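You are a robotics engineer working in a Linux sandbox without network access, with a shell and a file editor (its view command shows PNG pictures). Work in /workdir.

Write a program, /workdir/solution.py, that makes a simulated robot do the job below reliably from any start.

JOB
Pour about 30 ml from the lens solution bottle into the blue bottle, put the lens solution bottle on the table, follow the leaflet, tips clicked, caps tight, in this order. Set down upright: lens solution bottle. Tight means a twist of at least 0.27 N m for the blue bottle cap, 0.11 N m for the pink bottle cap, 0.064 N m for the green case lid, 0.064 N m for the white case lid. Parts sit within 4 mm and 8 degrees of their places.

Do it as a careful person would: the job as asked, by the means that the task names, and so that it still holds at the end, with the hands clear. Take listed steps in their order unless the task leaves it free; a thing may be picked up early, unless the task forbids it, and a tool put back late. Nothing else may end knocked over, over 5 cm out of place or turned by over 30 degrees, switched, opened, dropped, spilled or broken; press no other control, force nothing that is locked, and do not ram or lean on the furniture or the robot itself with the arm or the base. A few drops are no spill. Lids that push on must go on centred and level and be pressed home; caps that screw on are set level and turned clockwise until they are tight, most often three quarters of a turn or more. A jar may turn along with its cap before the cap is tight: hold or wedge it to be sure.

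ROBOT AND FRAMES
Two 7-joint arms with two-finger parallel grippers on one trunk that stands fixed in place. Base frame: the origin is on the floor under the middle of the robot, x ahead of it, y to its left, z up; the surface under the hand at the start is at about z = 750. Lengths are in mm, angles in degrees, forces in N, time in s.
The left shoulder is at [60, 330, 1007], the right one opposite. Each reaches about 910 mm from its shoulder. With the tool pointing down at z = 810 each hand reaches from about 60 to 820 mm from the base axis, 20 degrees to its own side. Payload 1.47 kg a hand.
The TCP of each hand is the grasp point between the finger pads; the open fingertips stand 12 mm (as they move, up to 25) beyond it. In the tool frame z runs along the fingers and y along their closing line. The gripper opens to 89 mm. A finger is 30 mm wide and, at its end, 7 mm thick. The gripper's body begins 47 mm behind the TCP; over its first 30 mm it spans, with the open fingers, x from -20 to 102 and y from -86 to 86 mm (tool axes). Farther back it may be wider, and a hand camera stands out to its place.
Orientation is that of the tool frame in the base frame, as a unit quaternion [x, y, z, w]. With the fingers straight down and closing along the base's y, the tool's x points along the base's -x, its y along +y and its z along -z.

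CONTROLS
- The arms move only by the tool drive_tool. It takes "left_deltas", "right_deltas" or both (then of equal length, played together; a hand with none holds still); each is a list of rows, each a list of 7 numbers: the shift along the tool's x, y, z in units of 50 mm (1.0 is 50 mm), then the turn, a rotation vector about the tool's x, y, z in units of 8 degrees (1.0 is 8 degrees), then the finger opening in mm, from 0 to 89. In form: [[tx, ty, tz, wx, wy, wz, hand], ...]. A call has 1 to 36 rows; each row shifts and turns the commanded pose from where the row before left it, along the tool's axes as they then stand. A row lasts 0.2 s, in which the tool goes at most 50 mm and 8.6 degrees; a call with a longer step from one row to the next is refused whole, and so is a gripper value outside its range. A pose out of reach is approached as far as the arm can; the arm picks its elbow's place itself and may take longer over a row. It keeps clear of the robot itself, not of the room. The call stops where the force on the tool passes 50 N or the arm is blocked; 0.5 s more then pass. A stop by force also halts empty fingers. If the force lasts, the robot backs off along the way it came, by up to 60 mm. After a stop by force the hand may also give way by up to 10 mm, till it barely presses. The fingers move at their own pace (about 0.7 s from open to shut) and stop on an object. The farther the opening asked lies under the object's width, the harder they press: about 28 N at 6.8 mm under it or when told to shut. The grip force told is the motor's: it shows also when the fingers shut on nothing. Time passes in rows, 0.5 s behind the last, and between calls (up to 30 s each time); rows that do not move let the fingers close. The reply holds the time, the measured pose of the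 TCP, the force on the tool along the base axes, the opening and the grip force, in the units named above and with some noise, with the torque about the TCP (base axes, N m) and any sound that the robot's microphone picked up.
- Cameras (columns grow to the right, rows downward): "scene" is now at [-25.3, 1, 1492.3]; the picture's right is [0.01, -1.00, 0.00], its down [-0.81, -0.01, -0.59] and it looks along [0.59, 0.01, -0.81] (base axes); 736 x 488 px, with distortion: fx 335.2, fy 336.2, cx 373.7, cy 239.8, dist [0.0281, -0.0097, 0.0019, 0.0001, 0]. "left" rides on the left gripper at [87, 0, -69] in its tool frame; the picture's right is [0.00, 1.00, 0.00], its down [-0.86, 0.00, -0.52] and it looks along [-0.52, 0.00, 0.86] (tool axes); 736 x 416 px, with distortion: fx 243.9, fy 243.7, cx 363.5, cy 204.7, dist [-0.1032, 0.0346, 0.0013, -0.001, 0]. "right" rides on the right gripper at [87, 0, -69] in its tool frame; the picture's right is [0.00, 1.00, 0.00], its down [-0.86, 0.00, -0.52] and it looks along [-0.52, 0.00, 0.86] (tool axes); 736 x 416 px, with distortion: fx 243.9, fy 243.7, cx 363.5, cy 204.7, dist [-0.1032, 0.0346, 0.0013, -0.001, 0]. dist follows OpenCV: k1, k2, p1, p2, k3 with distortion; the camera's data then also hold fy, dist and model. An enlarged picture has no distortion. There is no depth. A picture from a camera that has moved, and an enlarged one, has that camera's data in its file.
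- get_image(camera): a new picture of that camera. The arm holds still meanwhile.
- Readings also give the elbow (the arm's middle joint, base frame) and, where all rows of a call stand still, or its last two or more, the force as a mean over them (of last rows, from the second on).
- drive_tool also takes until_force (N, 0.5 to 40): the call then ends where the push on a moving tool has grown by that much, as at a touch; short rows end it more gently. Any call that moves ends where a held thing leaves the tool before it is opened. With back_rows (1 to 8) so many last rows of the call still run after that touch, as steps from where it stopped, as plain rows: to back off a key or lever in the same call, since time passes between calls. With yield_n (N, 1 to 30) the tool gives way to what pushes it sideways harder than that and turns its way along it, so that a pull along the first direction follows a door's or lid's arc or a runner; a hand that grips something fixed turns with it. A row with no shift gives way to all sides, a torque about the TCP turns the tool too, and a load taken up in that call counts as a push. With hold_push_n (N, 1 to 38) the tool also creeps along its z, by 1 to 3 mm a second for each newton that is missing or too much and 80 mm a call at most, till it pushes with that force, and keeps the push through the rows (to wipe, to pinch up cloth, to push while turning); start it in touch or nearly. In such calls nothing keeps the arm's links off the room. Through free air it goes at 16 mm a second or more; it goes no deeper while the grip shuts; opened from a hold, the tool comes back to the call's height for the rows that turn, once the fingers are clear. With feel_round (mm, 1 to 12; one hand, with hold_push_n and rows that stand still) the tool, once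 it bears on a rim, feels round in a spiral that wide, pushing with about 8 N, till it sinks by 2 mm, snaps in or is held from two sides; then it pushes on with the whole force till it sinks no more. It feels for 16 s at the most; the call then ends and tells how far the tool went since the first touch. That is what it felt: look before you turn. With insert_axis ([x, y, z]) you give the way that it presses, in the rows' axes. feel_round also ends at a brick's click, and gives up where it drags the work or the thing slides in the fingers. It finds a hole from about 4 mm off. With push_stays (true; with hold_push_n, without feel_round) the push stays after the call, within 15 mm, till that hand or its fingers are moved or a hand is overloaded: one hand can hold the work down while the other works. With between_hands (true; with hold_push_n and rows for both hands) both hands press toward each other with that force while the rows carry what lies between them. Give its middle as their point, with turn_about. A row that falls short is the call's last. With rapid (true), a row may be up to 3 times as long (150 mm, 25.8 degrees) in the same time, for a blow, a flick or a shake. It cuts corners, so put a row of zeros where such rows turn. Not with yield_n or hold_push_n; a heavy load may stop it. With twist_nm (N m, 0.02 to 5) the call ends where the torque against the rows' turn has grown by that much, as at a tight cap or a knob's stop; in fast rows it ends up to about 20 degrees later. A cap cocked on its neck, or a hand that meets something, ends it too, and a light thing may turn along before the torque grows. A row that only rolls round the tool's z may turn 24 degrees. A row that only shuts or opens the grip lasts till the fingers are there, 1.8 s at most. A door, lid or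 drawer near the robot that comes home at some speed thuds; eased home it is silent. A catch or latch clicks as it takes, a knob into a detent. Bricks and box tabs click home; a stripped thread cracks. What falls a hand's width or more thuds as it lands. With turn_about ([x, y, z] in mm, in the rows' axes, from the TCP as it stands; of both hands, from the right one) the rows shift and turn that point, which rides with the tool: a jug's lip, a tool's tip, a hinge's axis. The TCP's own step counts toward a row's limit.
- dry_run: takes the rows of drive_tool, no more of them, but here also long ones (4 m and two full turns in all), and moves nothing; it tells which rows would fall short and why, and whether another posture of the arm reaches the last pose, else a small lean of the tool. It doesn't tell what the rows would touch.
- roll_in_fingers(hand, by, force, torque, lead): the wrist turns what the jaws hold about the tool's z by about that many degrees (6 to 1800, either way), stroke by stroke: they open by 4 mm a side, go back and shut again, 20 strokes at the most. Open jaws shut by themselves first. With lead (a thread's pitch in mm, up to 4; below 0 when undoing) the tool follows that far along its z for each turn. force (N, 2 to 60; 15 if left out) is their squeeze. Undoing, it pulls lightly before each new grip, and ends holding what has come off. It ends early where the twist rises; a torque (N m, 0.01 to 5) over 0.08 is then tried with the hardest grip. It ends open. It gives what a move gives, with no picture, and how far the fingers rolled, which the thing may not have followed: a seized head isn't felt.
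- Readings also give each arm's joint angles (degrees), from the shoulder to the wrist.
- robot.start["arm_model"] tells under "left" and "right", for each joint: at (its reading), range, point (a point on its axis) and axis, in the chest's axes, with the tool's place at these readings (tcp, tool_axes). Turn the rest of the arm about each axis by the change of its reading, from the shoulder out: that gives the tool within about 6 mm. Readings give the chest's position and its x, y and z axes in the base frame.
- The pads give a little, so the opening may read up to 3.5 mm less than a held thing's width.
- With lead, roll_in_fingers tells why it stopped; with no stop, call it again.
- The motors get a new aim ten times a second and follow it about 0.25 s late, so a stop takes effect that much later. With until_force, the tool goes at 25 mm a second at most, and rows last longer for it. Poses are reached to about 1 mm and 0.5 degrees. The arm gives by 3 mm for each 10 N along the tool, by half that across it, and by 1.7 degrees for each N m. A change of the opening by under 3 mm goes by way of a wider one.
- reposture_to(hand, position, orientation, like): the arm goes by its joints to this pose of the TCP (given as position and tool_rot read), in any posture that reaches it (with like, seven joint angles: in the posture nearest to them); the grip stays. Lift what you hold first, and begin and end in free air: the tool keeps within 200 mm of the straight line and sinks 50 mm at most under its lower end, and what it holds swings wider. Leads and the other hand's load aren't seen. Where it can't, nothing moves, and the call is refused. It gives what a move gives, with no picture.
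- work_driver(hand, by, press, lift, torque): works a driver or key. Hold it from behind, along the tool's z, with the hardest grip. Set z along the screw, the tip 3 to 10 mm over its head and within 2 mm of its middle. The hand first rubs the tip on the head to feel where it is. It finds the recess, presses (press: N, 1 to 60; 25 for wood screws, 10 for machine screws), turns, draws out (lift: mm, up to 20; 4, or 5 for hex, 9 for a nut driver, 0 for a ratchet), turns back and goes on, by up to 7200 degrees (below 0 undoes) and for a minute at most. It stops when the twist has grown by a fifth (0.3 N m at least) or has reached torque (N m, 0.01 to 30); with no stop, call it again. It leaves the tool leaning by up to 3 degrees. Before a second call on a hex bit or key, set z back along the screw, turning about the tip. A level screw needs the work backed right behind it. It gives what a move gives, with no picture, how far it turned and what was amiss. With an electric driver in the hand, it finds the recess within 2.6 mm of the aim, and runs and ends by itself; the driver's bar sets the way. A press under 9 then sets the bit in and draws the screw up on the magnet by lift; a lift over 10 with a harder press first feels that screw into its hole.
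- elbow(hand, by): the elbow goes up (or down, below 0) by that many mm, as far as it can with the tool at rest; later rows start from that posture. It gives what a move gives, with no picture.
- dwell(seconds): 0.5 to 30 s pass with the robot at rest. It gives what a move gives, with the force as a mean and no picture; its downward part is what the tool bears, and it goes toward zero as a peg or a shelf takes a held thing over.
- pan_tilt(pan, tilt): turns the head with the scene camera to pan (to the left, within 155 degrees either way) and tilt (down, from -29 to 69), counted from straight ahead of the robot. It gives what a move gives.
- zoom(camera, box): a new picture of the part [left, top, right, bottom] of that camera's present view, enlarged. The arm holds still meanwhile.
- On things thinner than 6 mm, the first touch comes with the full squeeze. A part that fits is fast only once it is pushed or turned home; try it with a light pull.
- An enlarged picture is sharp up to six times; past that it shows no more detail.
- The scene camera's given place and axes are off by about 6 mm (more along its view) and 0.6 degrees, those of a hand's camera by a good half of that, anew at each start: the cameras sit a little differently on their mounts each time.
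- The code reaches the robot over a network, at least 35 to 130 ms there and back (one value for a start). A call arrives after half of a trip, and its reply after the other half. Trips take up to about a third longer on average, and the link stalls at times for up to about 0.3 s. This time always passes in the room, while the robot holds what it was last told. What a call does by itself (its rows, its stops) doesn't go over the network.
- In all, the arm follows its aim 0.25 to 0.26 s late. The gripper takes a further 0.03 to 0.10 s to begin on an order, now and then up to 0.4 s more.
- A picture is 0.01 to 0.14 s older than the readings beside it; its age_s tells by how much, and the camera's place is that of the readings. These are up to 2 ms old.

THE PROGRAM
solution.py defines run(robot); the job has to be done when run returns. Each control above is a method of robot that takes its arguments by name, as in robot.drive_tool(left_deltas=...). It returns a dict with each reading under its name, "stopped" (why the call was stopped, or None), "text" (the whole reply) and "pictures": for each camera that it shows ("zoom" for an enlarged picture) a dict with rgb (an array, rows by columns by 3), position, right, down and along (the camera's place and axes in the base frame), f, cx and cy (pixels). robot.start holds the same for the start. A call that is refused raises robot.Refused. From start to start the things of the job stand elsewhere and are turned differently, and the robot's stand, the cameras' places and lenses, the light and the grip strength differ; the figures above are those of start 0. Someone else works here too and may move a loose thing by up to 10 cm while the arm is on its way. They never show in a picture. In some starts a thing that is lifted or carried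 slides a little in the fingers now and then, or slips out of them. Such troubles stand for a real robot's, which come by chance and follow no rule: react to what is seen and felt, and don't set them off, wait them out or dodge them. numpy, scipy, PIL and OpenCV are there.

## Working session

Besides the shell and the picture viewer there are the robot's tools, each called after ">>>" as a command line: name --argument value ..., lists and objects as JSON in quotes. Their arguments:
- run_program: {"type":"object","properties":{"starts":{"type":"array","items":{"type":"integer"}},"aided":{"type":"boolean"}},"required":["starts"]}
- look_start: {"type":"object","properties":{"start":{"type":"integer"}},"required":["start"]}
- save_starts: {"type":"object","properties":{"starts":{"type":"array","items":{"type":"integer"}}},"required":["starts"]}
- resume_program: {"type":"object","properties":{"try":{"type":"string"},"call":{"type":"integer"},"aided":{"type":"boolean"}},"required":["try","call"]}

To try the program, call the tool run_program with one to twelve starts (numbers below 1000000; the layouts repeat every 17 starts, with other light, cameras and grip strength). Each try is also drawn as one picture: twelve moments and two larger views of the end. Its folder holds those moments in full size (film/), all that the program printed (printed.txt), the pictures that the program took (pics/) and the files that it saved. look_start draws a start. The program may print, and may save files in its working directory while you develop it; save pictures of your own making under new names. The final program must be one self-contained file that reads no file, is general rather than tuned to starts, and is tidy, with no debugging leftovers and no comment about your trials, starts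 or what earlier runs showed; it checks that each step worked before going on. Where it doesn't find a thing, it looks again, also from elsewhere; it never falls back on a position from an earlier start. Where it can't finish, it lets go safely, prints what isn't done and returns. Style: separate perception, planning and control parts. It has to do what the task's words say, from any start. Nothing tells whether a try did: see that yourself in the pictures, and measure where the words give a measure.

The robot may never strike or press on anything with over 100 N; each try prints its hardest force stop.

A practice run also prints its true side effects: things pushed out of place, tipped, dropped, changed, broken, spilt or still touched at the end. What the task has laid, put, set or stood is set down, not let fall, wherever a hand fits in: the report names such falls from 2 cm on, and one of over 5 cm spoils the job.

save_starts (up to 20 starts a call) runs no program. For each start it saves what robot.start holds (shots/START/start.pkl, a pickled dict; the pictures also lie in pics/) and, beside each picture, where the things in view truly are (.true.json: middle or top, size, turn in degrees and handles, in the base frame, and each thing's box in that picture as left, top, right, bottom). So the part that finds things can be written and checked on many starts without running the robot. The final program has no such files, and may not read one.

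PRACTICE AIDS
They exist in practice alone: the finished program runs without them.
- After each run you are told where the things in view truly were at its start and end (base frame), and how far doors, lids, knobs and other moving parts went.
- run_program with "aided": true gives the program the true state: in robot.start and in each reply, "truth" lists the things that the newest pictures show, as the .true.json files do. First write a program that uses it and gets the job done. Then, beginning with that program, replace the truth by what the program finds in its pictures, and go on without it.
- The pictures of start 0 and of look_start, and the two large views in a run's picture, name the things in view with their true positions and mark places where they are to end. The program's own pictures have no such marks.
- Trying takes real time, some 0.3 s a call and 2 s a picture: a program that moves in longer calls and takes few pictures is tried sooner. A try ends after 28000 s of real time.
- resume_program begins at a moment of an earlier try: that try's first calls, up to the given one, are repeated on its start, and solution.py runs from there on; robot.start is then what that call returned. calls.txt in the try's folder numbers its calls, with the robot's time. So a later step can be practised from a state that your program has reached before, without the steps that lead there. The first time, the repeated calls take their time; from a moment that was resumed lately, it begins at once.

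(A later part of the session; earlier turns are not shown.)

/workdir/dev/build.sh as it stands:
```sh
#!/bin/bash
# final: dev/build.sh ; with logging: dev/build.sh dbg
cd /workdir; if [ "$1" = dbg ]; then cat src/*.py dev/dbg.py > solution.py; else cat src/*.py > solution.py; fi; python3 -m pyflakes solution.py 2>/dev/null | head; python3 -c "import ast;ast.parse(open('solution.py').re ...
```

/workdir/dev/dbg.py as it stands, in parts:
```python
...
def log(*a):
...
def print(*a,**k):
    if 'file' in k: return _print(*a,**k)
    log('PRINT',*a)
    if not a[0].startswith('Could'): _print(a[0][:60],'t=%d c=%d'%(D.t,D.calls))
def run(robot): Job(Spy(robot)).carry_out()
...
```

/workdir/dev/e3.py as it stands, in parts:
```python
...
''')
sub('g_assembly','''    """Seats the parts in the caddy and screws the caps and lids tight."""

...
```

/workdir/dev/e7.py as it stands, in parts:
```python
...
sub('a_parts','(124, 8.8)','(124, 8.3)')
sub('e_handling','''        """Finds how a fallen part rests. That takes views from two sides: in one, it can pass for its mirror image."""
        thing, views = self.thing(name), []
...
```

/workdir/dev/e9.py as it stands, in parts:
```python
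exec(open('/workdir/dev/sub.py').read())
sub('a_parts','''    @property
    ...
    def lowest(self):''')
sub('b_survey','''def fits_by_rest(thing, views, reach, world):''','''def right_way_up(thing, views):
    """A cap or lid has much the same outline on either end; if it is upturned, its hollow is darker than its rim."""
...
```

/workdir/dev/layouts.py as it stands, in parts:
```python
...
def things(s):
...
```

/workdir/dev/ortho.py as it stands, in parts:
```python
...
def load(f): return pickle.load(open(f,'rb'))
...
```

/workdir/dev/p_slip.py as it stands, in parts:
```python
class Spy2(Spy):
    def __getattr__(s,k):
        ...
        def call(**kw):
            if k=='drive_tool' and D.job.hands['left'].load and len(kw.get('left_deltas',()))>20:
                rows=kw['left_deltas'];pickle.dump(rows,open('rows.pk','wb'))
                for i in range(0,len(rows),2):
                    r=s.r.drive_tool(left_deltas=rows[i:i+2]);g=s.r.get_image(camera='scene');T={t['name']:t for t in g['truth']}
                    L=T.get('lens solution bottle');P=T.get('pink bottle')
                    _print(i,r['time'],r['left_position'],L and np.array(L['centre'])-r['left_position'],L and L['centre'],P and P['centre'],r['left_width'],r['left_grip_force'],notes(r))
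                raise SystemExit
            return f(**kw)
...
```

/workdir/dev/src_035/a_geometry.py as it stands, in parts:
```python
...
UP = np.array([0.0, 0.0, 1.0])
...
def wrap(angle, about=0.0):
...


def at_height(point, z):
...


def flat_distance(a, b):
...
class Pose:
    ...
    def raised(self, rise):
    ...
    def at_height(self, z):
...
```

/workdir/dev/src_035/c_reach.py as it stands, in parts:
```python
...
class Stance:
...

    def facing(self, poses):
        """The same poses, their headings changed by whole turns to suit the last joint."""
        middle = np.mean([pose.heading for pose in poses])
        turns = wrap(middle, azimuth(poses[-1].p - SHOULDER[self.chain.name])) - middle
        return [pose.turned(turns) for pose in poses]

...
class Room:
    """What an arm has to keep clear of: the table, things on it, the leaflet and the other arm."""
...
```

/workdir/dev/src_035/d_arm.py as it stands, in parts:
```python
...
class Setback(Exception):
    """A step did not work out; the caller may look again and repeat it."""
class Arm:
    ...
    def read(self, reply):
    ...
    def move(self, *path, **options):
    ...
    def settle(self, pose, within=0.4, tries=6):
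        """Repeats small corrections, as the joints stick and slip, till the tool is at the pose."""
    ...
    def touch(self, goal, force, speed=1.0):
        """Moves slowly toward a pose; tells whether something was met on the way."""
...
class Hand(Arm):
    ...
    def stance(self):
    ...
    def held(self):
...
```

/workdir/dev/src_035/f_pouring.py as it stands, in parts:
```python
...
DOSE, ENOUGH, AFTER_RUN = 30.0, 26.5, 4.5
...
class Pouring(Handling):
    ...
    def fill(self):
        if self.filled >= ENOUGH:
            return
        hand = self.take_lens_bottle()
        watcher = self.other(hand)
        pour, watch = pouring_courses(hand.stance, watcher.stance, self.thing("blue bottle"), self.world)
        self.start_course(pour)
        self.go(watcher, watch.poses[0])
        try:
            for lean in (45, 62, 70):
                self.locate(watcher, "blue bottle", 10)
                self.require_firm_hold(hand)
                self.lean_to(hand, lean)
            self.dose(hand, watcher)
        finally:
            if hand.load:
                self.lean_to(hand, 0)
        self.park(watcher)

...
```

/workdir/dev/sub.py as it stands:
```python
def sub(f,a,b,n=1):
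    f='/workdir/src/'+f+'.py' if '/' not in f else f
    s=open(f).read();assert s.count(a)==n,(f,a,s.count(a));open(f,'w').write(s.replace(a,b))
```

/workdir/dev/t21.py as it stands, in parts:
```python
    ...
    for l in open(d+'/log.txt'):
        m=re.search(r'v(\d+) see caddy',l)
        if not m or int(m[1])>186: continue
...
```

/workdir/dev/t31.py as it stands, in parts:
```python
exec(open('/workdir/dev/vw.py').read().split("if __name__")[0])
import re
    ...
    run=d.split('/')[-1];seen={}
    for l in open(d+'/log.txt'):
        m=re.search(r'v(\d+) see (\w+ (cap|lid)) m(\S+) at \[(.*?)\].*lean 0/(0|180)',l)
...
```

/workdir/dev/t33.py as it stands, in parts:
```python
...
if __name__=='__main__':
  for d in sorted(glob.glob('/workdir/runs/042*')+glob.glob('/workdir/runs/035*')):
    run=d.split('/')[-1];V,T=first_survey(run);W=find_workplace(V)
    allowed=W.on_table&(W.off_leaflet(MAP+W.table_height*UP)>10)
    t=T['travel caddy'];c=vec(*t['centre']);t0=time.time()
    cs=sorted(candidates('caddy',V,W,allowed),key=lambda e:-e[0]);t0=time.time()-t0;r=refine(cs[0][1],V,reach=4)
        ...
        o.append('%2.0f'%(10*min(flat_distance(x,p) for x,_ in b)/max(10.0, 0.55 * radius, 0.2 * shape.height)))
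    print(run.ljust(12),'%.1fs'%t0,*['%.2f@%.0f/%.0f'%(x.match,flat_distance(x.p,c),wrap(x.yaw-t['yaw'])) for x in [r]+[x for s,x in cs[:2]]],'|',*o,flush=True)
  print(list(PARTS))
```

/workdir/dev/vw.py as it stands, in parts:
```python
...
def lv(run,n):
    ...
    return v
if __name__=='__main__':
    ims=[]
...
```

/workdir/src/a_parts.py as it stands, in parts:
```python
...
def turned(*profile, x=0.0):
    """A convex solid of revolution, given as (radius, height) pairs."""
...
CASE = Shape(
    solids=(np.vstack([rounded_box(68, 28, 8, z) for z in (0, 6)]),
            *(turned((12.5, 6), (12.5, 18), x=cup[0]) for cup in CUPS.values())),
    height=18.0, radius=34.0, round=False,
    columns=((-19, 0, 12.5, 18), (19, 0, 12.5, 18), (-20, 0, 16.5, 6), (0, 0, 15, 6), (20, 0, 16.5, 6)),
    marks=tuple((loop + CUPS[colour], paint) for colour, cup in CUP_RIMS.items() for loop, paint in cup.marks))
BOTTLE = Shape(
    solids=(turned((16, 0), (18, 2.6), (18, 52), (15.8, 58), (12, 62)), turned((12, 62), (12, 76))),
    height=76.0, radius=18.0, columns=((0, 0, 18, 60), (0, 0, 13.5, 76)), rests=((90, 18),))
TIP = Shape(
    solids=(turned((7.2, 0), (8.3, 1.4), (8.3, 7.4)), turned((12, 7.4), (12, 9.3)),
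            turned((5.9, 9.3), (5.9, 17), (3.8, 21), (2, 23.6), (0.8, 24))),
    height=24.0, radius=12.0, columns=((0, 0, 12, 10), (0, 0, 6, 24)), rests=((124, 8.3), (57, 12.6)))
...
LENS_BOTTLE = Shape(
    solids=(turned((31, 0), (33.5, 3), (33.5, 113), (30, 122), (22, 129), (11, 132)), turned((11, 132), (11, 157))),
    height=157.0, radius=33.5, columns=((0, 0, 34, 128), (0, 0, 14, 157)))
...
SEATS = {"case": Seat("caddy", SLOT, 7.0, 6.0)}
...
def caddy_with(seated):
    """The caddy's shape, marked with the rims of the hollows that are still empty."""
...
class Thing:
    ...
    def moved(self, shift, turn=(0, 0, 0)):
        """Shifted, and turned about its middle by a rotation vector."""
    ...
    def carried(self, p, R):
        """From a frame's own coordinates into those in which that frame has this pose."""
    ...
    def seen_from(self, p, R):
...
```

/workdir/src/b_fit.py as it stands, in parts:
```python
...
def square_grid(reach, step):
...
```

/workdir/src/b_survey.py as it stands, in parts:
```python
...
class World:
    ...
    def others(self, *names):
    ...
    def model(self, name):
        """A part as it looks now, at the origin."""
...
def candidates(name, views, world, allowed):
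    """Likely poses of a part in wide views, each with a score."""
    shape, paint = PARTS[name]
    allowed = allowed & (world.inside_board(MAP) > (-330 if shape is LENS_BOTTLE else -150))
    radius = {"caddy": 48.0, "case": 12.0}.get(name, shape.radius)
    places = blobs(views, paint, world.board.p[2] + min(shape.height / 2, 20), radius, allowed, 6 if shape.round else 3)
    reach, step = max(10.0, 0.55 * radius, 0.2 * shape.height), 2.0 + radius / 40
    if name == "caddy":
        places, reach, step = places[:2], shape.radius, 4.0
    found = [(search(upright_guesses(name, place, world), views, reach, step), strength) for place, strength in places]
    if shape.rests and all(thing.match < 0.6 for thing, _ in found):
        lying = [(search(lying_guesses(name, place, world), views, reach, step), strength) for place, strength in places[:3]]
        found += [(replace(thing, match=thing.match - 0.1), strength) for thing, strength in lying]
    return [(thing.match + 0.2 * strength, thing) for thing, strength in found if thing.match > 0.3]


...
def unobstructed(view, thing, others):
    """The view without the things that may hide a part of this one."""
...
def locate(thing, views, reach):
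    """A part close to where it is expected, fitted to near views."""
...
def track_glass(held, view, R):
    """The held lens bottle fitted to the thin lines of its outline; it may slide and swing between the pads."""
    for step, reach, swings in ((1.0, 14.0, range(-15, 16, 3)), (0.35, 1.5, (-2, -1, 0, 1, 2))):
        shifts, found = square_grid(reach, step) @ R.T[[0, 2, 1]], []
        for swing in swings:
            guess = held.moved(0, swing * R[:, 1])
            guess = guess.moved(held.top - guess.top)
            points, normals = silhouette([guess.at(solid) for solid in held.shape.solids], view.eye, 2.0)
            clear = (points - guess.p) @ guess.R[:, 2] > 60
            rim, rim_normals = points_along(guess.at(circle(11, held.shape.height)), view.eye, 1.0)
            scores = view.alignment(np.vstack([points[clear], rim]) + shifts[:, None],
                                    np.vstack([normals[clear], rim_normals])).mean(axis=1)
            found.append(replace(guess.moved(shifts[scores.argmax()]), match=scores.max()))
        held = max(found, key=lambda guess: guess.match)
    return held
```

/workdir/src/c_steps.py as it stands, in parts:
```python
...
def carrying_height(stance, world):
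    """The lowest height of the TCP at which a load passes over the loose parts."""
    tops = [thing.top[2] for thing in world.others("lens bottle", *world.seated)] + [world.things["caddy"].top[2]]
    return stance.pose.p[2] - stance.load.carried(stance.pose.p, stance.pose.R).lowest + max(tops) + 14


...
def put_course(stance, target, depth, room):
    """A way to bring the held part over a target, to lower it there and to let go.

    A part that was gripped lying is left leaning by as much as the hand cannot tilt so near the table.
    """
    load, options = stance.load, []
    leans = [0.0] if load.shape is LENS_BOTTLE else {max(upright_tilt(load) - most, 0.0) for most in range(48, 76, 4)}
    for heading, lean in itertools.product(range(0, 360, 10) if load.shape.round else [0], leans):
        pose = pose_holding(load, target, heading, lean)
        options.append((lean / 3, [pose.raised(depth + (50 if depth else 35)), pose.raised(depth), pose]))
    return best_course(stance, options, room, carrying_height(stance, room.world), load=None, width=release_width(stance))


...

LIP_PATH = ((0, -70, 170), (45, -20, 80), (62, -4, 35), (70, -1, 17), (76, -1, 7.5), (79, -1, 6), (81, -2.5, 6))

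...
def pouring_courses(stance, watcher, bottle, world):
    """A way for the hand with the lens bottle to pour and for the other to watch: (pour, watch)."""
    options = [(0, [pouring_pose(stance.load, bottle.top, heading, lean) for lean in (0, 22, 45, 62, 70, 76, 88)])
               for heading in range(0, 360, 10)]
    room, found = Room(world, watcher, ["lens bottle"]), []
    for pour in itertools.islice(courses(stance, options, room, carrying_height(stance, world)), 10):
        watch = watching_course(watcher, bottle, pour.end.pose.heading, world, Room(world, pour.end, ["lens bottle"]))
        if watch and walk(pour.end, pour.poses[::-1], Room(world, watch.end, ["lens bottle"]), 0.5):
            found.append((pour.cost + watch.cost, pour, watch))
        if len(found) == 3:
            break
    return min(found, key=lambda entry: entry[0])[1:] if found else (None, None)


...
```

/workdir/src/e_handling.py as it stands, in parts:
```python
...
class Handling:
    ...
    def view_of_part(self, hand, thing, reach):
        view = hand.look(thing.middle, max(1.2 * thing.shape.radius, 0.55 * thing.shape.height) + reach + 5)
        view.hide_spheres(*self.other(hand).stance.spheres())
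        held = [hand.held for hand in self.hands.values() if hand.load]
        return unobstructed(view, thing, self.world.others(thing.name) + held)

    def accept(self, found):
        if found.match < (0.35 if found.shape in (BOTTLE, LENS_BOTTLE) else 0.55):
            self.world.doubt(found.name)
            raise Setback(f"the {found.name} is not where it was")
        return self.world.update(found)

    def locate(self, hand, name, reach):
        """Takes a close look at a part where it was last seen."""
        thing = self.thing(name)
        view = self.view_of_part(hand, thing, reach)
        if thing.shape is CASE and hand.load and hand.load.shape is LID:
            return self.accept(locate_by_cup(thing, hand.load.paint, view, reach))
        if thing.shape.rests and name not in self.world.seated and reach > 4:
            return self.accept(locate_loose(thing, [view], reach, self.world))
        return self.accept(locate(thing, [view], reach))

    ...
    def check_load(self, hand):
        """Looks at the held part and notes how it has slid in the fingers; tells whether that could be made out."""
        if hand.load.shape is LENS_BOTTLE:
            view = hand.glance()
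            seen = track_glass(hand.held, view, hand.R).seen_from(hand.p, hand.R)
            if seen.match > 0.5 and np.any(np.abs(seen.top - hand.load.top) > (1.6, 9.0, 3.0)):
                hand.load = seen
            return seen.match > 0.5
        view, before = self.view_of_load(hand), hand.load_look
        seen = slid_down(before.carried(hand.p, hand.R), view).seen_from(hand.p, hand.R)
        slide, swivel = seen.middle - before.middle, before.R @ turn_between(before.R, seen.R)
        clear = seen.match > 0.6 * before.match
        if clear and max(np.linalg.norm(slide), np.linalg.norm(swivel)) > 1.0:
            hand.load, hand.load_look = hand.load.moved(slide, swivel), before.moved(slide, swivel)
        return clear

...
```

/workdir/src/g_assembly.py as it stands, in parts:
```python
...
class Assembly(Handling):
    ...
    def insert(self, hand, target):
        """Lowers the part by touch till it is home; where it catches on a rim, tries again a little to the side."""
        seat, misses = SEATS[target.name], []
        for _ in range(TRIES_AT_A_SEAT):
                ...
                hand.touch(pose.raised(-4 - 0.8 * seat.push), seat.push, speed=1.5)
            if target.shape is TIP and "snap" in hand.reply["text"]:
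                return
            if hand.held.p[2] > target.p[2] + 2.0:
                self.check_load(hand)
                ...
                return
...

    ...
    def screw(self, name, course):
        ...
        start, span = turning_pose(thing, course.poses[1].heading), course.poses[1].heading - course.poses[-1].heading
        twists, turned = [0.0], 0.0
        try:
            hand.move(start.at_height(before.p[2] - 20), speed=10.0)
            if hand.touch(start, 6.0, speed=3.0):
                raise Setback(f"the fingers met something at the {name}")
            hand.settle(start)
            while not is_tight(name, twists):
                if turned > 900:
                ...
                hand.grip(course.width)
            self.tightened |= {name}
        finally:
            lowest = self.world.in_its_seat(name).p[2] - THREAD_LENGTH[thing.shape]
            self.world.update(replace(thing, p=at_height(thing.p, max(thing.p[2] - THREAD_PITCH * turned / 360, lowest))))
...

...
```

```bash
cd /workdir; cat > /tmp/ed.py <<'E'
exec(open('/workdir/dev/sub.py').read())
sub('b_survey','max(10.0, 0.55 * radius, 0.2 * shape.height)','max(14.0, 0.27 * shape.height)')
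sub('b_survey','''    for step, reach, swings in ((1.0, 14.0, range(-15, 16, 3)), (0.35, 1.5, (-2, -1, 0, 1, 2))):
        shifts, found = square_grid(reach, step) @ R.T[[0, 2, 1]], []
        for swing in swings:
            guess = held.moved(0, swing * R[:, 1])
            guess = guess.moved(held.top - guess.top)
''','''    for step, reach, swings, slides in ((1.0, 14.0, range(-15, 16, 3), (0, 18, 36)), (0.35, 1.5, range(-2, 3), (0,))):
        shifts, found = square_grid(reach, step) @ R.T[[0, 2, 1]], []
        for swing, slide in itertools.product(swings, slides):
            guess = held.moved(0, swing * R[:, 1])
            guess = guess.moved(held.top - guess.top - slide * UP)
''')
sub('c_steps','''    """The lowest height of the TCP at which a load passes over the loose parts."""''','''    """The lowest height of the TCP at which a load passes over the loose parts, even if it slides in the fingers."""''')
sub('c_steps','''    return stance.pose.p[2] - stance.load.carried(stance.pose.p, stance.pose.R).lowest + max(tops) + 14
''','''    clearance = {LENS_BOTTLE: 45, BOTTLE: 28}.get(stance.load.shape, 16)
    return stance.pose.p[2] - stance.load.carried(stance.pose.p, stance.pose.R).lowest + max(tops) + clearance
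''')
sub('c_steps','pose.raised(depth + (50 if depth else 35))','pose.raised(depth + 50)')
sub('c_steps','LIP_PATH = ((0, -70, 170),','LIP_PATH = ((0, -70, 200),')
sub('c_steps','''    room, found = Room(world, watcher, ["lens bottle"]), []
    for pour in''','''    room, found, watcher = Room(world, watcher, ["lens bottle"]), [], watcher.second_to_move()
    for pour in''')
sub('c_reach','''    def facing(self, poses):''','''    def second_to_move(self):
        """The stance for plans in which the other arm will have gone from where the robot now knows it to be."""
        def shortfall(path):
            reason = self.shortfall and self.shortfall(path)
            return None if not reason or "other arm" in reason else reason
        return replace(self, shortfall=shortfall)

    def facing(self, poses):''')
sub('g_assembly','''        twists, turned = [0.0], 0.0
        try:
            hand.move(start.at_height(before.p[2] - 20), speed=10.0)
            if hand.touch(start, 6.0, speed=3.0):
                raise Setback(f"the fingers met something at the {name}")
            hand.settle(start)
''','''        twists, turned, midway = [0.0], 0.0, start.turned(-span / 2)
        try:
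            hand.move(midway.at_height(before.p[2] - 20), speed=10.0)
            if hand.touch(midway, 6.0, speed=3.0):
                raise Setback(f"the fingers met something at the {name}")
            hand.settle(midway)
''')
sub('e_handling','''        return unobstructed(view, thing, self.world.others(thing.name) + held)
''','''        return unobstructed(view, thing, self.world.others(thing.name, *(part.name for part in thing.cargo)) + held)
''')
sub('e_handling','''        thing = self.thing(name)
        view = self.view_of_part(hand, thing, reach)
        if thing.shape is CASE''','''        thing = self.thing(name)
        if not hand.load:
            thing = replace(thing, cargo=self.world.model(name).cargo)
        view = self.view_of_part(hand, thing, reach)
        if thing.shape is CASE''')
E
python3 /tmp/ed.py; cat > dev/t34.py <<'E'
exec(open('/workdir/dev/vw.py').read().split("if __name__")[0])
import re
o=[]
for d in sorted(glob.glob('/workdir/runs/042*')):
    run=d.split('/')[-1];L=open(d+'/log.txt').read()
    for n in re.findall(r'v(\d+) see caddy',L):
        v=lv(run,n)
        if v.load: continue
        c=v.things['caddy'];seated=[x for x in SEATS if x in v.things and flat_distance(v.things[x].p,c.p)<60]
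        c=replace(c,shape=caddy_with(seated),cargo=tuple(v.things[x].seen_from(c.p,c.R) for x in seated))
        r=locate(c,[unobstructed(v,c,[t for k,t in v.things.items() if k not in seated+['caddy']])],12);t=v.T['travel caddy']
        o.append('%.2f@%.1f/%.1f'%(r.match,flat_distance(r.p,t['centre']),wrap(r.yaw-t['yaw'])))
print(*o);o=[]
for d in sorted(glob.glob('/workdir/runs/042*')+glob.glob('/workdir/runs/043*')):
    run=d.split('/')[-1];L=open(d+'/log.txt').read()
    for n in re.findall(r'v(\d+) load lens',L):
        v=lv(run,n);h=v.things['lens bottle'];t0=time.time();r=track_glass(h,v,v.pk['R']);t=v.T['lens solution bottle']
        o.append('%.2f@%.0f'%(r.match,np.linalg.norm(r.middle-t['centre']))+('!%.0f'%np.linalg.norm(r.top-h.top) if np.linalg.norm(r.top-h.top)>3 else ''))
print(*o,time.time()-t0)
E
python3 dev/t34.py; python3 - <<'E'
import glob,re,collections
R=collections.defaultdict(list)
for f in glob.glob('/workdir/runs/042*/log.txt')+glob.glob('/workdir/runs/035*/log.txt'):
    for m in re.finditer(r'load (.*?) (True|False) m([\d.]+)/([\d.]+) s(\S+)',open(f).read()): R[m[1].split()[-1] if m[1]!='white lid' else m[1]].append((round(float(m[3])/float(m[4]),2),float(m[5])))
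for k,v in R.items(): print(k,len(v),sorted(v)[:6])
E
```

```text
0.78@0.4/0.6 0.69@0.3/0.8 0.54@0.8/0.1 0.81@0.2/-0.1 0.59@0.7/1.1 0.69@0.7/0.1 0.69@0.2/-1.7 0.62@0.6/-0.8 0.59@2.1/-0.2 0.70@0.7/-0.0 0.67@0.6/0.2 0.73@0.6/0.5 0.58@0.8/0.3 0.83@0.4/0.6 0.61@0.4/-0.5 0.67@0.8/-0.2 0.77@0.6/-0.4 0.84@0.9/-0.9 0.60@1.1/-1.1 0.75@1.0/0.5 0.71@0.7/1.3 0.85@0.6/0.8 0.65@0.9/0.3 0.65@0.3/-0.4
0.74@2!18 0.75@2!18 0.86@1!19 0.69@0 0.74@0 0.74@1 0.72@0 0.75@2 0.73@1 0.83@2 0.76@1 0.76@1 0.75@1 0.84@1 0.71@0 0.70@1 0.73@0 0.78@2 0.79@1 0.77@1 0.78@0 0.74@0 0.77@0 0.70@2 0.71@1 0.74@1 0.69@1 0.63@2 0.73@1 0.76@1 0.75@1 0.70@1 0.68@1 0.74@1 0.72@1 0.70@1 0.70@1 0.75@1 0.68@0 0.85@1 0.70@1 0.80@1 0.76@2 0.82@1!3 0.76@0 0.77@2 0.80@1 0.79@1 0.76@1 0.63@1 0.74@3 0.69@1 0.69@2 0.65@2 0.69@1!4 0.75@1 0.74@1 0.70@0!4 0.73@1 0.59@1 0.73@1 0.72@1 0.70@2 0.62@1 0.77@1!17 0.6817028522491455
bottle 65 [(0.56, 0.1), (0.59, -1.6), (0.6, -1.6), (0.6, 0.1), (0.62, -1.4), (0.62, 0.0)]
tip 45 [(0.82, 0.1), (0.85, -0.3), (0.9, 0.2), (0.91, -0.2), (0.95, 0.5), (0.97, -0.2)]
cap 48 [(0.77, -0.1), (0.81, -0.0), (0.84, -0.1), (0.95, -0.3), (0.95, -0.2), (0.96, -0.7)]
case 82 [(0.43, -0.4), (0.46, -0.5), (0.47, -0.5), (0.49, -0.6), (0.54, 3.8), (0.58, -0.4)]
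lid 41 [(0.8, -0.7), (0.81, -0.7), (0.81, -0.7), (0.81, -0.1), (0.85, -0.7), (0.85, -0.7)]
white lid 44 [(0.2, -6.8), (0.22, -6.8), (0.71, -0.8), (0.94, 0.0), (0.94, 0.0), (0.95, 0.0)]
```

```bash
cd /workdir; cat > /tmp/ed.py <<'E'
exec(open('/workdir/dev/sub.py').read())
sub('e_handling','if found.match < (0.35 if found.shape in (BOTTLE, LENS_BOTTLE) else 0.55):','if found.match < (0.35 if found.cargo or found.shape in (BOTTLE, LENS_BOTTLE) else 0.55):')
sub('e_handling','clear = seen.match > 0.6 * before.match','clear = seen.match > (0.5 if seen.shape is BOTTLE else 0.6) * before.match')
sub('f_pouring','''            if self.filled >= ENOUGH:
                return
            lean, limit''','''            if self.filled >= ENOUGH:
                print(f"The blue bottle holds {seen:.0f} ml by its level and {weighed:.0f} ml by weight.")
                return
            lean, limit''')
sub('g_assembly','''            self.tightened |= {name}
''','''            self.tightened |= {name}
            print(f"The {name} is tight at {max(twists):.2f} N m, after {turned:.0f} degrees.")
''')
sub('g_assembly','''            if target.shape is TIP and "snap" in hand.reply["text"]:
                return''','''            if target.shape is TIP and "snap" in hand.reply["text"]:
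                print(f"The {target.name} has clicked.")
                return''')
E
python3 /tmp/ed.py; sed -i "s/if not a\[0\].startswith('Could'): _print/if a[0].startswith(('The job','Not done')): _print/" dev/dbg.py; bash dev/build.sh dbg; grep -c "heard: snap" runs/042*/log.txt | tr '\n' ' '
```

```text
runs/042_start10/log.txt:0 runs/042_start13/log.txt:2 runs/042_start16/log.txt:2 runs/042_start19/log.txt:2 runs/042_start20/log.txt:2 runs/042_start23/log.txt:2 runs/042_start24/log.txt:2 runs/042_start25/log.txt:2 runs/042_start26/log.txt:2 runs/042_start28/log.txt:2 runs/042_start29/log.txt:2 runs/042_start3/log.txt:2 
```

>>> run_program --starts '[10,30,31,32,33,34,35,36,38,39,41,44]' --aided true

```text
start 10: the program ran to its end; ended at 1813 s after 1253 calls; force stops 0; side effects: none; picture: runs/045_start10/film.png
truly, at the start (base frame, mm): lens solution bottle middle [498.0, 467.0, 828.0], turned 84.0 degrees; blue bottle middle [330.0, -29.0, 796.0], turned 151.0 degrees; table top [715.0, 130.0, 750.0], turned -90.0 degrees; travel caddy middle [419.0, -11.0, 772.0], turned -90.0 degrees; pink bottle middle [318.0, 73.0, 796.0], turned -7.0 degrees; twin case middle [538.0, 181.0, 767.0], turned -45.0 degrees; blue dropper tip middle [274.0, 206.0, 758.0], turned 130.0 degrees; blue bottle cap middle [530.0, 75.0, 775.0], turned 47.0 degrees; pink dropper tip middle [345.0, -280.0, 770.0], turned 144.0 degrees; pink bottle cap middle [622.0, 42.0, 775.0], turned 137.0 degrees; green case lid middle [577.0, -117.0, 764.0], turned 176.0 degrees; white case lid middle [480.0, -249.0, 764.0], turned 74.0 degrees; cream work board middle [474.0, -11.0, 754.0], turned -90.0 degrees
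truly, at the end (base frame, mm): lens solution bottle middle [704.0, 399.0, 828.0], turned 83.0 degrees; blue bottle middle [442.0, 25.0, 800.0], turned -164.0 degrees; table top [715.0, 130.0, 750.0], turned -90.0 degrees; travel caddy middle [419.0, -13.0, 772.0], turned -90.0 degrees; pink bottle middle [441.0, -51.0, 800.0], turned -49.0 degrees; twin case middle [392.0, -13.0, 788.0], turned -92.0 degrees; blue dropper tip middle [442.0, 25.0, 843.0], turned -49.0 degrees; blue bottle cap middle [442.0, 25.0, 842.0], turned -40.0 degrees; pink dropper tip middle [441.0, -51.0, 843.0], turned 162.0 degrees; pink bottle cap middle [441.0, -51.0, 842.0], turned 45.0 degrees; green case lid middle [393.0, 6.0, 794.0], turned -26.0 degrees; white case lid middle [392.0, -32.0, 794.0], turned 96.0 degrees
truly, parts that move: lens solution bottle flip lid turns from 0 (shut) to 150 (open) degrees: -0 at the start, -0 to -0 on the way, -0 at the end
The job is done. t=1813 c=1253

start 30: the program ran to its end; ended at 1556 s after 1199 calls; force stops 0; side effects: none; picture: runs/045_start30/film.png
truly, at the start (base frame, mm): lens solution bottle middle [409.0, 348.0, 828.0], turned -49.0 degrees; blue bottle middle [576.0, -11.0, 796.0], turned -14.0 degrees; table top [665.0, 30.0, 750.0], turned -90.0 degrees; travel caddy middle [360.0, -129.0, 772.0], turned -177.0 degrees; pink bottle middle [438.0, 4.0, 796.0], turned 12.0 degrees; twin case middle [523.0, -207.0, 767.0], turned -169.0 degrees; blue dropper tip middle [291.0, 199.0, 770.0], turned -151.0 degrees; blue bottle cap middle [420.0, 218.0, 775.0], turned 163.0 degrees; pink dropper tip middle [383.0, -288.0, 770.0], turned 25.0 degrees; pink bottle cap middle [461.0,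 -349.0, 775.0], turned 9.0 degrees; green case lid middle [324.0, -2.0, 764.0], turned 42.0 degrees; white case lid middle [523.0, 48.0, 764.0], turned 86.0 degrees; cream work board middle [426.0, -97.0, 754.0], turned -90.0 degrees
truly, at the end (base frame, mm): lens solution bottle middle [653.0, 303.0, 828.0], turned -139.0 degrees; blue bottle middle [399.0, -150.0, 800.0], turned -14.0 degrees; table top [665.0, 30.0, 750.0], turned -90.0 degrees; travel caddy middle [360.0, -130.0, 772.0], turned -177.0 degrees; pink bottle middle [323.0, -154.0, 800.0], turned 19.0 degrees; twin case middle [359.0, -103.0, 788.0], turned -179.0 degrees; blue dropper tip middle [399.0, -150.0, 843.0], turned -151.0 degrees; blue bottle cap middle [399.0, -150.0, 842.0], turned 83.0 degrees; pink bottle cap middle [323.0, -154.0, 842.0], turned -84.0 degrees; green case lid middle [378.0, -102.0, 794.0], turned 110.0 degrees; white case lid middle [340.0, -103.0, 794.0], turned -167.0 degrees
truly, parts that move: lens solution bottle flip lid turns from 0 (shut) to 150 (open) degrees: -0 at the start, -0 to -0 on the way, -0 at the end
The job is done. t=1556 c=1199

start 31: the program ran to its end; ended at 1611 s after 1176 calls; force stops 0; side effects: none; picture: runs/045_start31/film.png
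truly, at the start (base frame, mm): lens solution bottle middle [398.0, 319.0, 828.0], turned 125.0 degrees; blue bottle middle [263.0, 9.0, 796.0], turned -84.0 degrees; table top [665.0, -20.0, 750.0], turned -90.0 degrees; travel caddy middle [353.0, -125.0, 772.0], turned -91.0 degrees; pink bottle middle [253.0, -177.0, 796.0], turned 16.0 degrees; twin case middle [519.0, -135.0, 767.0], turned -173.0 degrees; blue dropper tip middle [504.0, 59.0, 770.0], turned -109.0 degrees; blue bottle cap middle [536.0, 6.0, 775.0], turned 44.0 degrees; pink dropper tip middle [318.0, -241.0, 770.0], turned -58.0 degrees; pink bottle cap middle [295.0, -317.0, 775.0], turned 96.0 degrees; green case lid middle [505.0, -306.0, 764.0], turned 18.0 degrees; white case lid middle [446.0, -122.0, 764.0], turned -31.0 degrees; cream work board middle [408.0, -126.0, 754.0], turned -91.0 degrees
truly, at the end (base frame, mm): lens solution bottle middle [653.0, 289.0, 828.0], turned -35.0 degrees; blue bottle middle [375.0, -91.0, 800.0], turned -6.0 degrees; table top [665.0, -20.0, 750.0], turned -90.0 degrees; travel caddy middle [351.0, -127.0, 772.0], turned -93.0 degrees; pink bottle middle [372.0, -166.0, 800.0], turned -26.0 degrees; twin case middle [324.0, -127.0, 788.0], turned -94.0 degrees; blue bottle cap middle [375.0, -91.0, 842.0], turned -45.0 degrees; pink dropper tip middle [372.0, -166.0, 843.0], turned -61.0 degrees; pink bottle cap middle [372.0, -166.0, 842.0], turned 5.0 degrees; green case lid middle [326.0, -108.0, 794.0], turned -5.0 degrees; white case lid middle [323.0, -146.0, 794.0], turned -21.0 degrees
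truly, parts that move: lens solution bottle flip lid turns from 0 (shut) to 150 (open) degrees: -0 at the start, -0 to -0 on the way, -0 at the end
The job is done. t=1611 c=1176

start 32: the program ran to its end; ended at 2161 s after 1619 calls; force stops 0; side effects: none; picture: runs/045_start32/film.png
truly, at the start (base frame, mm): lens solution bottle middle [442.0, 316.0, 828.0], turned 160.0 degrees; blue bottle middle [332.0, -196.0, 796.0], turned -91.0 degrees; table top [715.0, -20.0, 750.0], turned -90.0 degrees; travel caddy middle [380.0, -67.0, 772.0], turned -16.0 degrees; pink bottle middle [571.0, -245.0, 796.0], turned -146.0 degrees; twin case middle [595.0, 25.0, 767.0], turned -105.0 degrees; blue dropper tip middle [335.0, 44.0, 770.0], turned -15.0 degrees; blue bottle cap middle [585.0, -143.0, 775.0], turned -162.0 degrees; pink dropper tip middle [524.0, -85.0, 770.0], turned -176.0 degrees; pink bottle cap middle [318.0, -288.0, 775.0], turned 54.0 degrees; green case lid middle [319.0, 136.0, 764.0], turned -21.0 degrees; white case lid middle [425.0, -230.0, 764.0], turned -39.0 degrees
truly, at the end (base frame, mm): lens solution bottle middle [720.0, 304.0, 828.0], turned 111.0 degrees; blue bottle middle [350.0, -35.0, 800.0], turned -83.0 degrees; table top [715.0, -20.0, 750.0], turned -90.0 degrees; travel caddy middle [381.0, -68.0, 772.0], turned -18.0 degrees; pink bottle middle [423.0, -58.0, 800.0], turned -159.0 degrees; twin case middle [373.0, -94.0, 788.0], turned -19.0 degrees; blue bottle cap middle [350.0, -35.0, 842.0], turned 109.0 degrees; pink bottle cap middle [423.0, -58.0, 842.0], turned -10.0 degrees; green case lid middle [355.0, -88.0, 794.0], turned 6.0 degrees; white case lid middle [391.0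, -100.0, 794.0], turned 115.0 degrees
truly, parts that move: lens solution bottle flip lid turns from 0 (shut) to 150 (open) degrees: -0 at the start, -0 to -0 on the way, -0 at the end
The job is done. t=2161 c=1619

start 33: the program ran to its end; ended at 1575 s after 1063 calls; force stops 0; side effects: none; picture: runs/045_start33/film.png
truly, at the start (base frame, mm): lens solution bottle middle [449.0, 402.0, 828.0], turned -180.0 degrees; blue bottle middle [318.0, 138.0, 796.0], turned -150.0 degrees; table top [665.0, 80.0, 750.0], turned -90.0 degrees; travel caddy middle [283.0, -45.0, 772.0], turned -88.0 degrees; pink bottle middle [459.0, 85.0, 796.0], turned 36.0 degrees; twin case middle [548.0, -172.0, 767.0], turned -2.0 degrees; blue dropper tip middle [496.0, 216.0, 770.0], turned -146.0 degrees; blue bottle cap middle [529.0, -61.0, 775.0], turned -11.0 degrees; pink dropper tip middle [354.0, -332.0, 770.0], turned 100.0 degrees; pink bottle cap middle [536.0, 53.0, 775.0], turned 132.0 degrees; green case lid middle [444.0, 167.0, 764.0], turned 70.0 degrees; white case lid middle [377.0, 128.0, 764.0], turned 27.0 degrees; cream work board middle [419.0, -40.0, 754.0], turned -93.0 degrees; lens solution bottle flip lid middle [544.0, 503.0, 771.0], turned to -0.0 degrees (shut 0.0, open 150.0)
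truly, at the end (base frame, mm): lens solution bottle middle [668.0, 352.0, 828.0], turned 120.0 degrees; blue bottle middle [306.0, -8.0, 800.0], turned -100.0 degrees; table top [665.0, 80.0, 750.0], turned -90.0 degrees; travel caddy middle [284.0, -46.0, 772.0], turned -89.0 degrees; pink bottle middle [308.0, -83.0, 800.0], turned 7.0 degrees; twin case middle [257.0, -47.0, 788.0], turned -91.0 degrees; blue bottle cap middle [306.0, -8.0, 842.0], turned -83.0 degrees; pink bottle cap middle [308.0, -83.0, 842.0], turned 39.0 degrees; green case lid middle [258.0, -28.0, 794.0], turned -133.0 degrees; white case lid middle [257.0, -66.0, 794.0], turned 45.0 degrees
truly, parts that move: lens solution bottle flip lid turns from 0 (shut) to 150 (open) degrees: -0 at the start, -0 to -0 on the way, -0 at the end
The job is done. t=1574 c=1063

start 34: the program ran to its end; ended at 897 s after 516 calls; force stops 0; side effects: spilled 21 ml or g; something was spilt; picture: runs/045_start34/film.png
truly, at the start (base frame, mm): lens solution bottle middle [443.0, 334.0, 828.0], turned -104.0 degrees; blue bottle middle [518.0, 91.0, 796.0], turned 172.0 degrees; table top [665.0, -20.0, 750.0], turned -90.0 degrees; travel caddy middle [528.0, -57.0, 772.0], turned 166.0 degrees; pink bottle middle [376.0, -293.0, 796.0], turned -144.0 degrees; twin case middle [556.0, -181.0, 767.0], turned -163.0 degrees; blue dropper tip middle [268.0, 41.0, 770.0], turned -136.0 degrees; blue bottle cap middle [377.0, 160.0, 775.0], turned -54.0 degrees; pink dropper tip middle [509.0, -278.0, 770.0], turned -179.0 degrees; pink bottle cap middle [450.0, -203.0, 775.0], turned 153.0 degrees; green case lid middle [278.0, -46.0, 764.0], turned 96.0 degrees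; white case lid middle [418.0, -409.0, 764.0], turned 57.0 degrees; cream work board middle [416.0, -144.0, 754.0], turned -90.0 degrees
truly, at the end (base frame, mm): lens solution bottle middle [653.0, 303.0, 828.0], turned -153.0 degrees; blue bottle middle [138.0, 283.0, 18.0], turned -179.0 degrees; table top [665.0, -20.0, 750.0], turned -90.0 degrees; travel caddy middle [528.0, -57.0, 772.0], turned 166.0 degrees; pink bottle middle [376.0, -293.0, 796.0], turned -144.0 degrees; twin case middle [556.0, -181.0, 767.0], turned -163.0 degrees; blue dropper tip middle [268.0, 41.0, 770.0], turned -136.0 degrees; blue bottle cap middle [377.0, 160.0, 775.0], turned -54.0 degrees; pink dropper tip middle [509.0, -278.0, 770.0], turned -179.0 degrees; pink bottle cap middle [450.0, -203.0, 775.0], turned 153.0 degrees; green case lid middle [278.0, -46.0, 764.0], turned 96.0 degrees; white case lid middle [418.0, -409.0, 764.0], turned 57.0 degrees
truly, parts that move: lens solution bottle flip lid turns from 0 (shut) to 150 (open) degrees: -0 at the start, -0 to -0 on the way, -0 at the end
Not done: seat the blue bottle; seat the pink bottle; seat t t=896 c=516

start 35: the program ran to its end; ended at 1806 s after 1310 calls; force stops 0; side effects: none; picture: runs/045_start35/film.png
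truly, at the start (base frame, mm): lens solution bottle middle [431.0, 258.0, 828.0], turned -125.0 degrees; blue bottle middle [397.0, -56.0, 796.0], turned 9.0 degrees; table top [665.0, -70.0, 750.0], turned -90.0 degrees; travel caddy middle [382.0, -191.0, 772.0], turned 47.0 degrees; pink bottle middle [318.0, 31.0, 796.0], turned -110.0 degrees; twin case middle [557.0, -108.0, 767.0], turned -14.0 degrees; blue dropper tip middle [285.0, 139.0, 770.0], turned -135.0 degrees; blue bottle cap middle [480.0, 2.0, 775.0], turned 116.0 degrees; pink dropper tip middle [443.0, -312.0, 770.0], turned 122.0 degrees; pink bottle cap middle [264.0, -352.0, 775.0], turned 121.0 degrees; green case lid middle [556.0, -19.0, 764.0], turned -82.0 degrees; white case lid middle [527.0, -242.0, 764.0], turned -49.0 degrees; cream work board middle [416.0, -172.0, 754.0], turned -93.0 degrees
truly, at the end (base frame, mm): lens solution bottle middle [672.0, 224.0, 828.0], turned 165.0 degrees; blue bottle middle [342.0, -202.0, 800.0], turned -133.0 degrees; table top [665.0, -70.0, 750.0], turned -90.0 degrees; travel caddy middle [384.0, -190.0, 772.0], turned 46.0 degrees; pink bottle middle [394.0, -147.0, 800.0], turned -61.0 degrees; twin case middle [403.0, -208.0, 788.0], turned 44.0 degrees; blue bottle cap middle [342.0, -202.0, 842.0], turned 29.0 degrees; pink bottle cap middle [394.0, -147.0, 842.0], turned 79.0 degrees; green case lid middle [390.0, -222.0, 794.0], turned 36.0 degrees; white case lid middle [417.0, -195.0, 794.0], turned -1.0 degrees
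truly, parts that move: lens solution bottle flip lid turns from 0 (shut) to 150 (open) degrees: -0 at the start, -0 to -0 on the way, -0 at the end
The job is done. t=1806 c=1310

start 36: the program ran to its end; ended at 1562 s after 1083 calls; force stops 0; side effects: none; picture: runs/045_start36/film.png
truly, at the start (base frame, mm): lens solution bottle middle [447.0, 423.0, 828.0], turned 104.0 degrees; blue bottle middle [367.0, 107.0, 796.0], turned -66.0 degrees; table top [665.0, 80.0, 750.0], turned -90.0 degrees; travel caddy middle [383.0, -11.0, 772.0], turned 97.0 degrees; pink bottle middle [443.0, -317.0, 796.0], turned -21.0 degrees; twin case middle [526.0, -16.0, 767.0], turned -19.0 degrees; blue dropper tip middle [522.0, -73.0, 770.0], turned -28.0 degrees; blue bottle cap middle [520.0, 150.0, 775.0], turned -36.0 degrees; pink dropper tip middle [296.0, -254.0, 770.0], turned 76.0 degrees; pink bottle cap middle [368.0, -167.0, 775.0], turned 93.0 degrees; green case lid middle [342.0, 243.0, 764.0], turned 123.0 degrees; white case lid middle [545.0, 46.0, 764.0], turned 35.0 degrees
truly, at the end (base frame, mm): lens solution bottle middle [652.0, 384.0, 828.0], turned 55.0 degrees; blue bottle middle [365.0, -51.0, 800.0], turned -18.0 degrees; table top [665.0, 80.0, 750.0], turned -90.0 degrees; travel caddy middle [384.0, -10.0, 772.0], turned 95.0 degrees; pink bottle middle [358.0, 25.0, 800.0], turned -65.0 degrees; twin case middle [411.0, -8.0, 788.0], turned 93.0 degrees; blue dropper tip middle [365.0, -51.0, 843.0], turned -41.0 degrees; blue bottle cap middle [365.0, -51.0, 842.0], turned -124.0 degrees; pink dropper tip middle [358.0, 25.0, 843.0], turned 78.0 degrees; pink bottle cap middle [358.0, 25.0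, 842.0], turned 3.0 degrees; green case lid middle [412.0, -27.0, 794.0], turned 158.0 degrees; white case lid middle [410.0, 11.0, 794.0], turned 51.0 degrees
truly, parts that move: lens solution bottle flip lid turns from 0 (shut) to 150 (open) degrees: -0 at the start, -0 to -0 on the way, -0 at the end
The job is done. t=1562 c=1083

start 38: the program ran to its end; ended at 1529 s after 1043 calls; force stops 0; side effects: none; picture: runs/045_start38/film.png
truly, at the start (base frame, mm): lens solution bottle middle [367.0, 255.0, 828.0], turned -132.0 degrees; blue bottle middle [365.0, -92.0, 796.0], turned 149.0 degrees; table top [665.0, -70.0, 750.0], turned -90.0 degrees; travel caddy middle [543.0, -29.0, 772.0], turned -93.0 degrees; pink bottle middle [416.0, -226.0, 796.0], turned 55.0 degrees; twin case middle [504.0, -285.0, 767.0], turned 67.0 degrees; blue dropper tip middle [554.0, -148.0, 770.0], turned 29.0 degrees; blue bottle cap middle [435.0, 130.0, 775.0], turned 63.0 degrees; pink dropper tip middle [457.0, -357.0, 770.0], turned 7.0 degrees; pink bottle cap middle [291.0, -157.0, 775.0], turned 47.0 degrees; green case lid middle [392.0, -148.0, 764.0], turned 180.0 degrees; white case lid middle [257.0, -61.0, 764.0], turned 68.0 degrees; cream work board middle [418.0, -164.0, 754.0], turned -91.0 degrees
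truly, at the end (base frame, mm): lens solution bottle middle [654.0, 238.0, 828.0], turned 124.0 degrees; blue bottle middle [567.0, 6.0, 800.0], turned -173.0 degrees; table top [665.0, -70.0, 750.0], turned -90.0 degrees; travel caddy middle [543.0, -30.0, 772.0], turned -95.0 degrees; pink bottle middle [562.0, -70.0, 800.0], turned 132.0 degrees; twin case middle [516.0, -28.0, 788.0], turned -97.0 degrees; blue bottle cap middle [567.0, 6.0, 842.0], turned -20.0 degrees; pink bottle cap middle [562.0, -70.0, 842.0], turned -48.0 degrees; green case lid middle [518.0, -9.0, 794.0], turned -24.0 degrees; white case lid middle [513.0, -47.0, 794.0], turned -104.0 degrees
truly, parts that move: lens solution bottle flip lid turns from 0 (shut) to 150 (open) degrees: -0 at the start, -0 to -0 on the way, -0 at the end
The job is done. t=1528 c=1043

start 39: the program ran to its end; ended at 1653 s after 1152 calls; force stops 0; side effects: none; picture: runs/045_start39/film.png
truly, at the start (base frame, mm): lens solution bottle middle [488.0, 308.0, 828.0], turned 126.0 degrees; blue bottle middle [366.0, -18.0, 796.0], turned -46.0 degrees; table top [715.0, -20.0, 750.0], turned -90.0 degrees; travel caddy middle [459.0, -80.0, 772.0], turned 85.0 degrees; pink bottle middle [618.0, -169.0, 796.0], turned -74.0 degrees; twin case middle [571.0, 181.0, 767.0], turned 160.0 degrees; blue dropper tip middle [463.0, 62.0, 770.0], turned 66.0 degrees; blue bottle cap middle [535.0, 89.0, 775.0], turned -92.0 degrees; pink dropper tip middle [352.0, -371.0, 770.0], turned -31.0 degrees; pink bottle cap middle [562.0, -224.0, 775.0], turned 99.0 degrees; green case lid middle [474.0, 165.0, 764.0], turned 175.0 degrees; white case lid middle [431.0, -270.0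, 764.0], turned 90.0 degrees; cream work board middle [476.0, -89.0, 754.0], turned -93.0 degrees
truly, at the end (base frame, mm): lens solution bottle middle [718.0, 319.0, 828.0], turned 75.0 degrees; blue bottle middle [433.0, -115.0, 800.0], turned -11.0 degrees; table top [715.0, -20.0, 750.0], turned -90.0 degrees; travel caddy middle [459.0, -80.0, 772.0], turned 82.0 degrees; pink bottle middle [442.0, -40.0, 800.0], turned -128.0 degrees; twin case middle [486.0, -84.0, 788.0], turned 80.0 degrees; blue bottle cap middle [433.0, -115.0, 842.0], turned 179.0 degrees; pink dropper tip middle [442.0, -40.0, 843.0], turned 5.0 degrees; pink bottle cap middle [442.0, -40.0, 842.0], turned 6.0 degrees; green case lid middle [483.0, -103.0, 794.0], turned -39.0 degrees; white case lid middle [489.0, -66.0, 794.0], turned -84.0 degrees
truly, parts that move: lens solution bottle flip lid turns from 0 (shut) to 150 (open) degrees: -0 at the start, -0 to -0 on the way, -0 at the end
The job is done. t=1652 c=1152

start 41: the program ran to its end; ended at 1681 s after 1183 calls; force stops 0; side effects: none; picture: runs/045_start41/film.png
truly, at the start (base frame, mm): lens solution bottle middle [445.0, 311.0, 828.0], turned 167.0 degrees; blue bottle middle [441.0, 19.0, 796.0], turned -61.0 degrees; table top [665.0, -20.0, 750.0], turned -90.0 degrees; travel caddy middle [368.0, -164.0, 772.0], turned 23.0 degrees; pink bottle middle [260.0, -314.0, 796.0], turned 169.0 degrees; twin case middle [554.0, -127.0, 767.0], turned -86.0 degrees; blue dropper tip middle [268.0, 18.0, 770.0], turned -103.0 degrees; blue bottle cap middle [337.0, 81.0, 775.0], turned 173.0 degrees; pink dropper tip middle [363.0, -399.0, 770.0], turned -178.0 degrees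; pink bottle cap middle [395.0, -322.0, 775.0], turned 34.0 degrees; green case lid middle [339.0, -294.0, 764.0], turned 74.0 degrees; white case lid middle [531.0, -269.0, 764.0], turned 177.0 degrees; cream work board middle [412.0, -171.0, 754.0], turned -88.0 degrees
truly, at the end (base frame, mm): lens solution bottle middle [623.0, 271.0, 828.0], turned 97.0 degrees; blue bottle middle [326.0, -157.0, 800.0], turned -56.0 degrees; table top [665.0, -20.0, 750.0], turned -90.0 degrees; travel caddy middle [370.0, -164.0, 772.0], turned 20.0 degrees; pink bottle middle [398.0, -131.0, 800.0], turned -124.0 degrees; twin case middle [380.0, -190.0, 788.0], turned 19.0 degrees; blue dropper tip middle [326.0, -157.0, 843.0], turned -156.0 degrees; blue bottle cap middle [326.0, -157.0, 842.0], turned 70.0 degrees; pink dropper tip middle [398.0, -131.0, 843.0], turned -132.0 degrees; pink bottle cap middle [398.0, -131.0, 842.0], turned -60.0 degrees; green case lid middle [362.0, -196.0, 794.0], turned -29.0 degrees; white case lid middle [398.0, -183.0, 794.0], turned -57.0 degrees
truly, parts that move: lens solution bottle flip lid turns from 0 (shut) to 150 (open) degrees: -0 at the start, -0 to -0 on the way, -0 at the end
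The job is done. t=1681 c=1183

start 44: the program ran to its end; ended at 1965 s after 1379 calls; force stops 0; side effects: none; picture: runs/045_start44/film.png
truly, at the start (base frame, mm): lens solution bottle middle [498.0, 467.0, 828.0], turned 84.0 degrees; blue bottle middle [330.0, -29.0, 796.0], turned 151.0 degrees; table top [715.0, 130.0, 750.0], turned -90.0 degrees; travel caddy middle [419.0, -11.0, 772.0], turned -90.0 degrees; pink bottle middle [318.0, 73.0, 796.0], turned -7.0 degrees; twin case middle [538.0, 181.0, 767.0], turned -45.0 degrees; blue dropper tip middle [274.0, 206.0, 758.0], turned 130.0 degrees; blue bottle cap middle [530.0, 75.0, 775.0], turned 47.0 degrees; pink dropper tip middle [346.0, -279.0, 770.0], turned 144.0 degrees; pink bottle cap middle [622.0, 42.0, 775.0], turned 137.0 degrees; green case lid middle [577.0, -117.0, 764.0], turned 176.0 degrees; white case lid middle [480.0, -249.0, 764.0], turned 74.0 degrees; lens solution bottle flip lid middle [705.0, 459.0, 771.0], turned to -0.0 degrees (shut 0.0, open 150.0); cream work board middle [474.0, -11.0, 754.0], turned -90.0 degrees; lens solution bottle cap middle [705.0, 459.0, 759.0], turned -95.0 degrees
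truly, at the end (base frame, mm): lens solution bottle middle [703.0, 384.0, 828.0], turned 73.0 degrees; blue bottle middle [441.0, 21.0, 800.0], turned -171.0 degrees; table top [715.0, 130.0, 750.0], turned -90.0 degrees; travel caddy middle [420.0, -18.0, 772.0], turned -88.0 degrees; pink bottle middle [443.0, -56.0, 800.0], turned -48.0 degrees; twin case middle [393.0, -19.0, 788.0], turned -90.0 degrees; blue dropper tip middle [441.0, 21.0, 843.0], turned -30.0 degrees; blue bottle cap middle [441.0, 21.0, 842.0], turned -34.0 degrees; pink dropper tip middle [443.0, -56.0, 843.0], turned 174.0 degrees; pink bottle cap middle [443.0, -56.0, 842.0], turned 46.0 degrees; green case lid middle [393.0, 0.0, 794.0], turned -27.0 degrees; white case lid middle [393.0, -38.0, 794.0], turned 92.0 degrees
truly, parts that move: lens solution bottle flip lid turns from 0 (shut) to 150 (open) degrees: -0 at the start, -0 to -0 on the way, -0 at the end
The job is done. t=1965 c=1379
```

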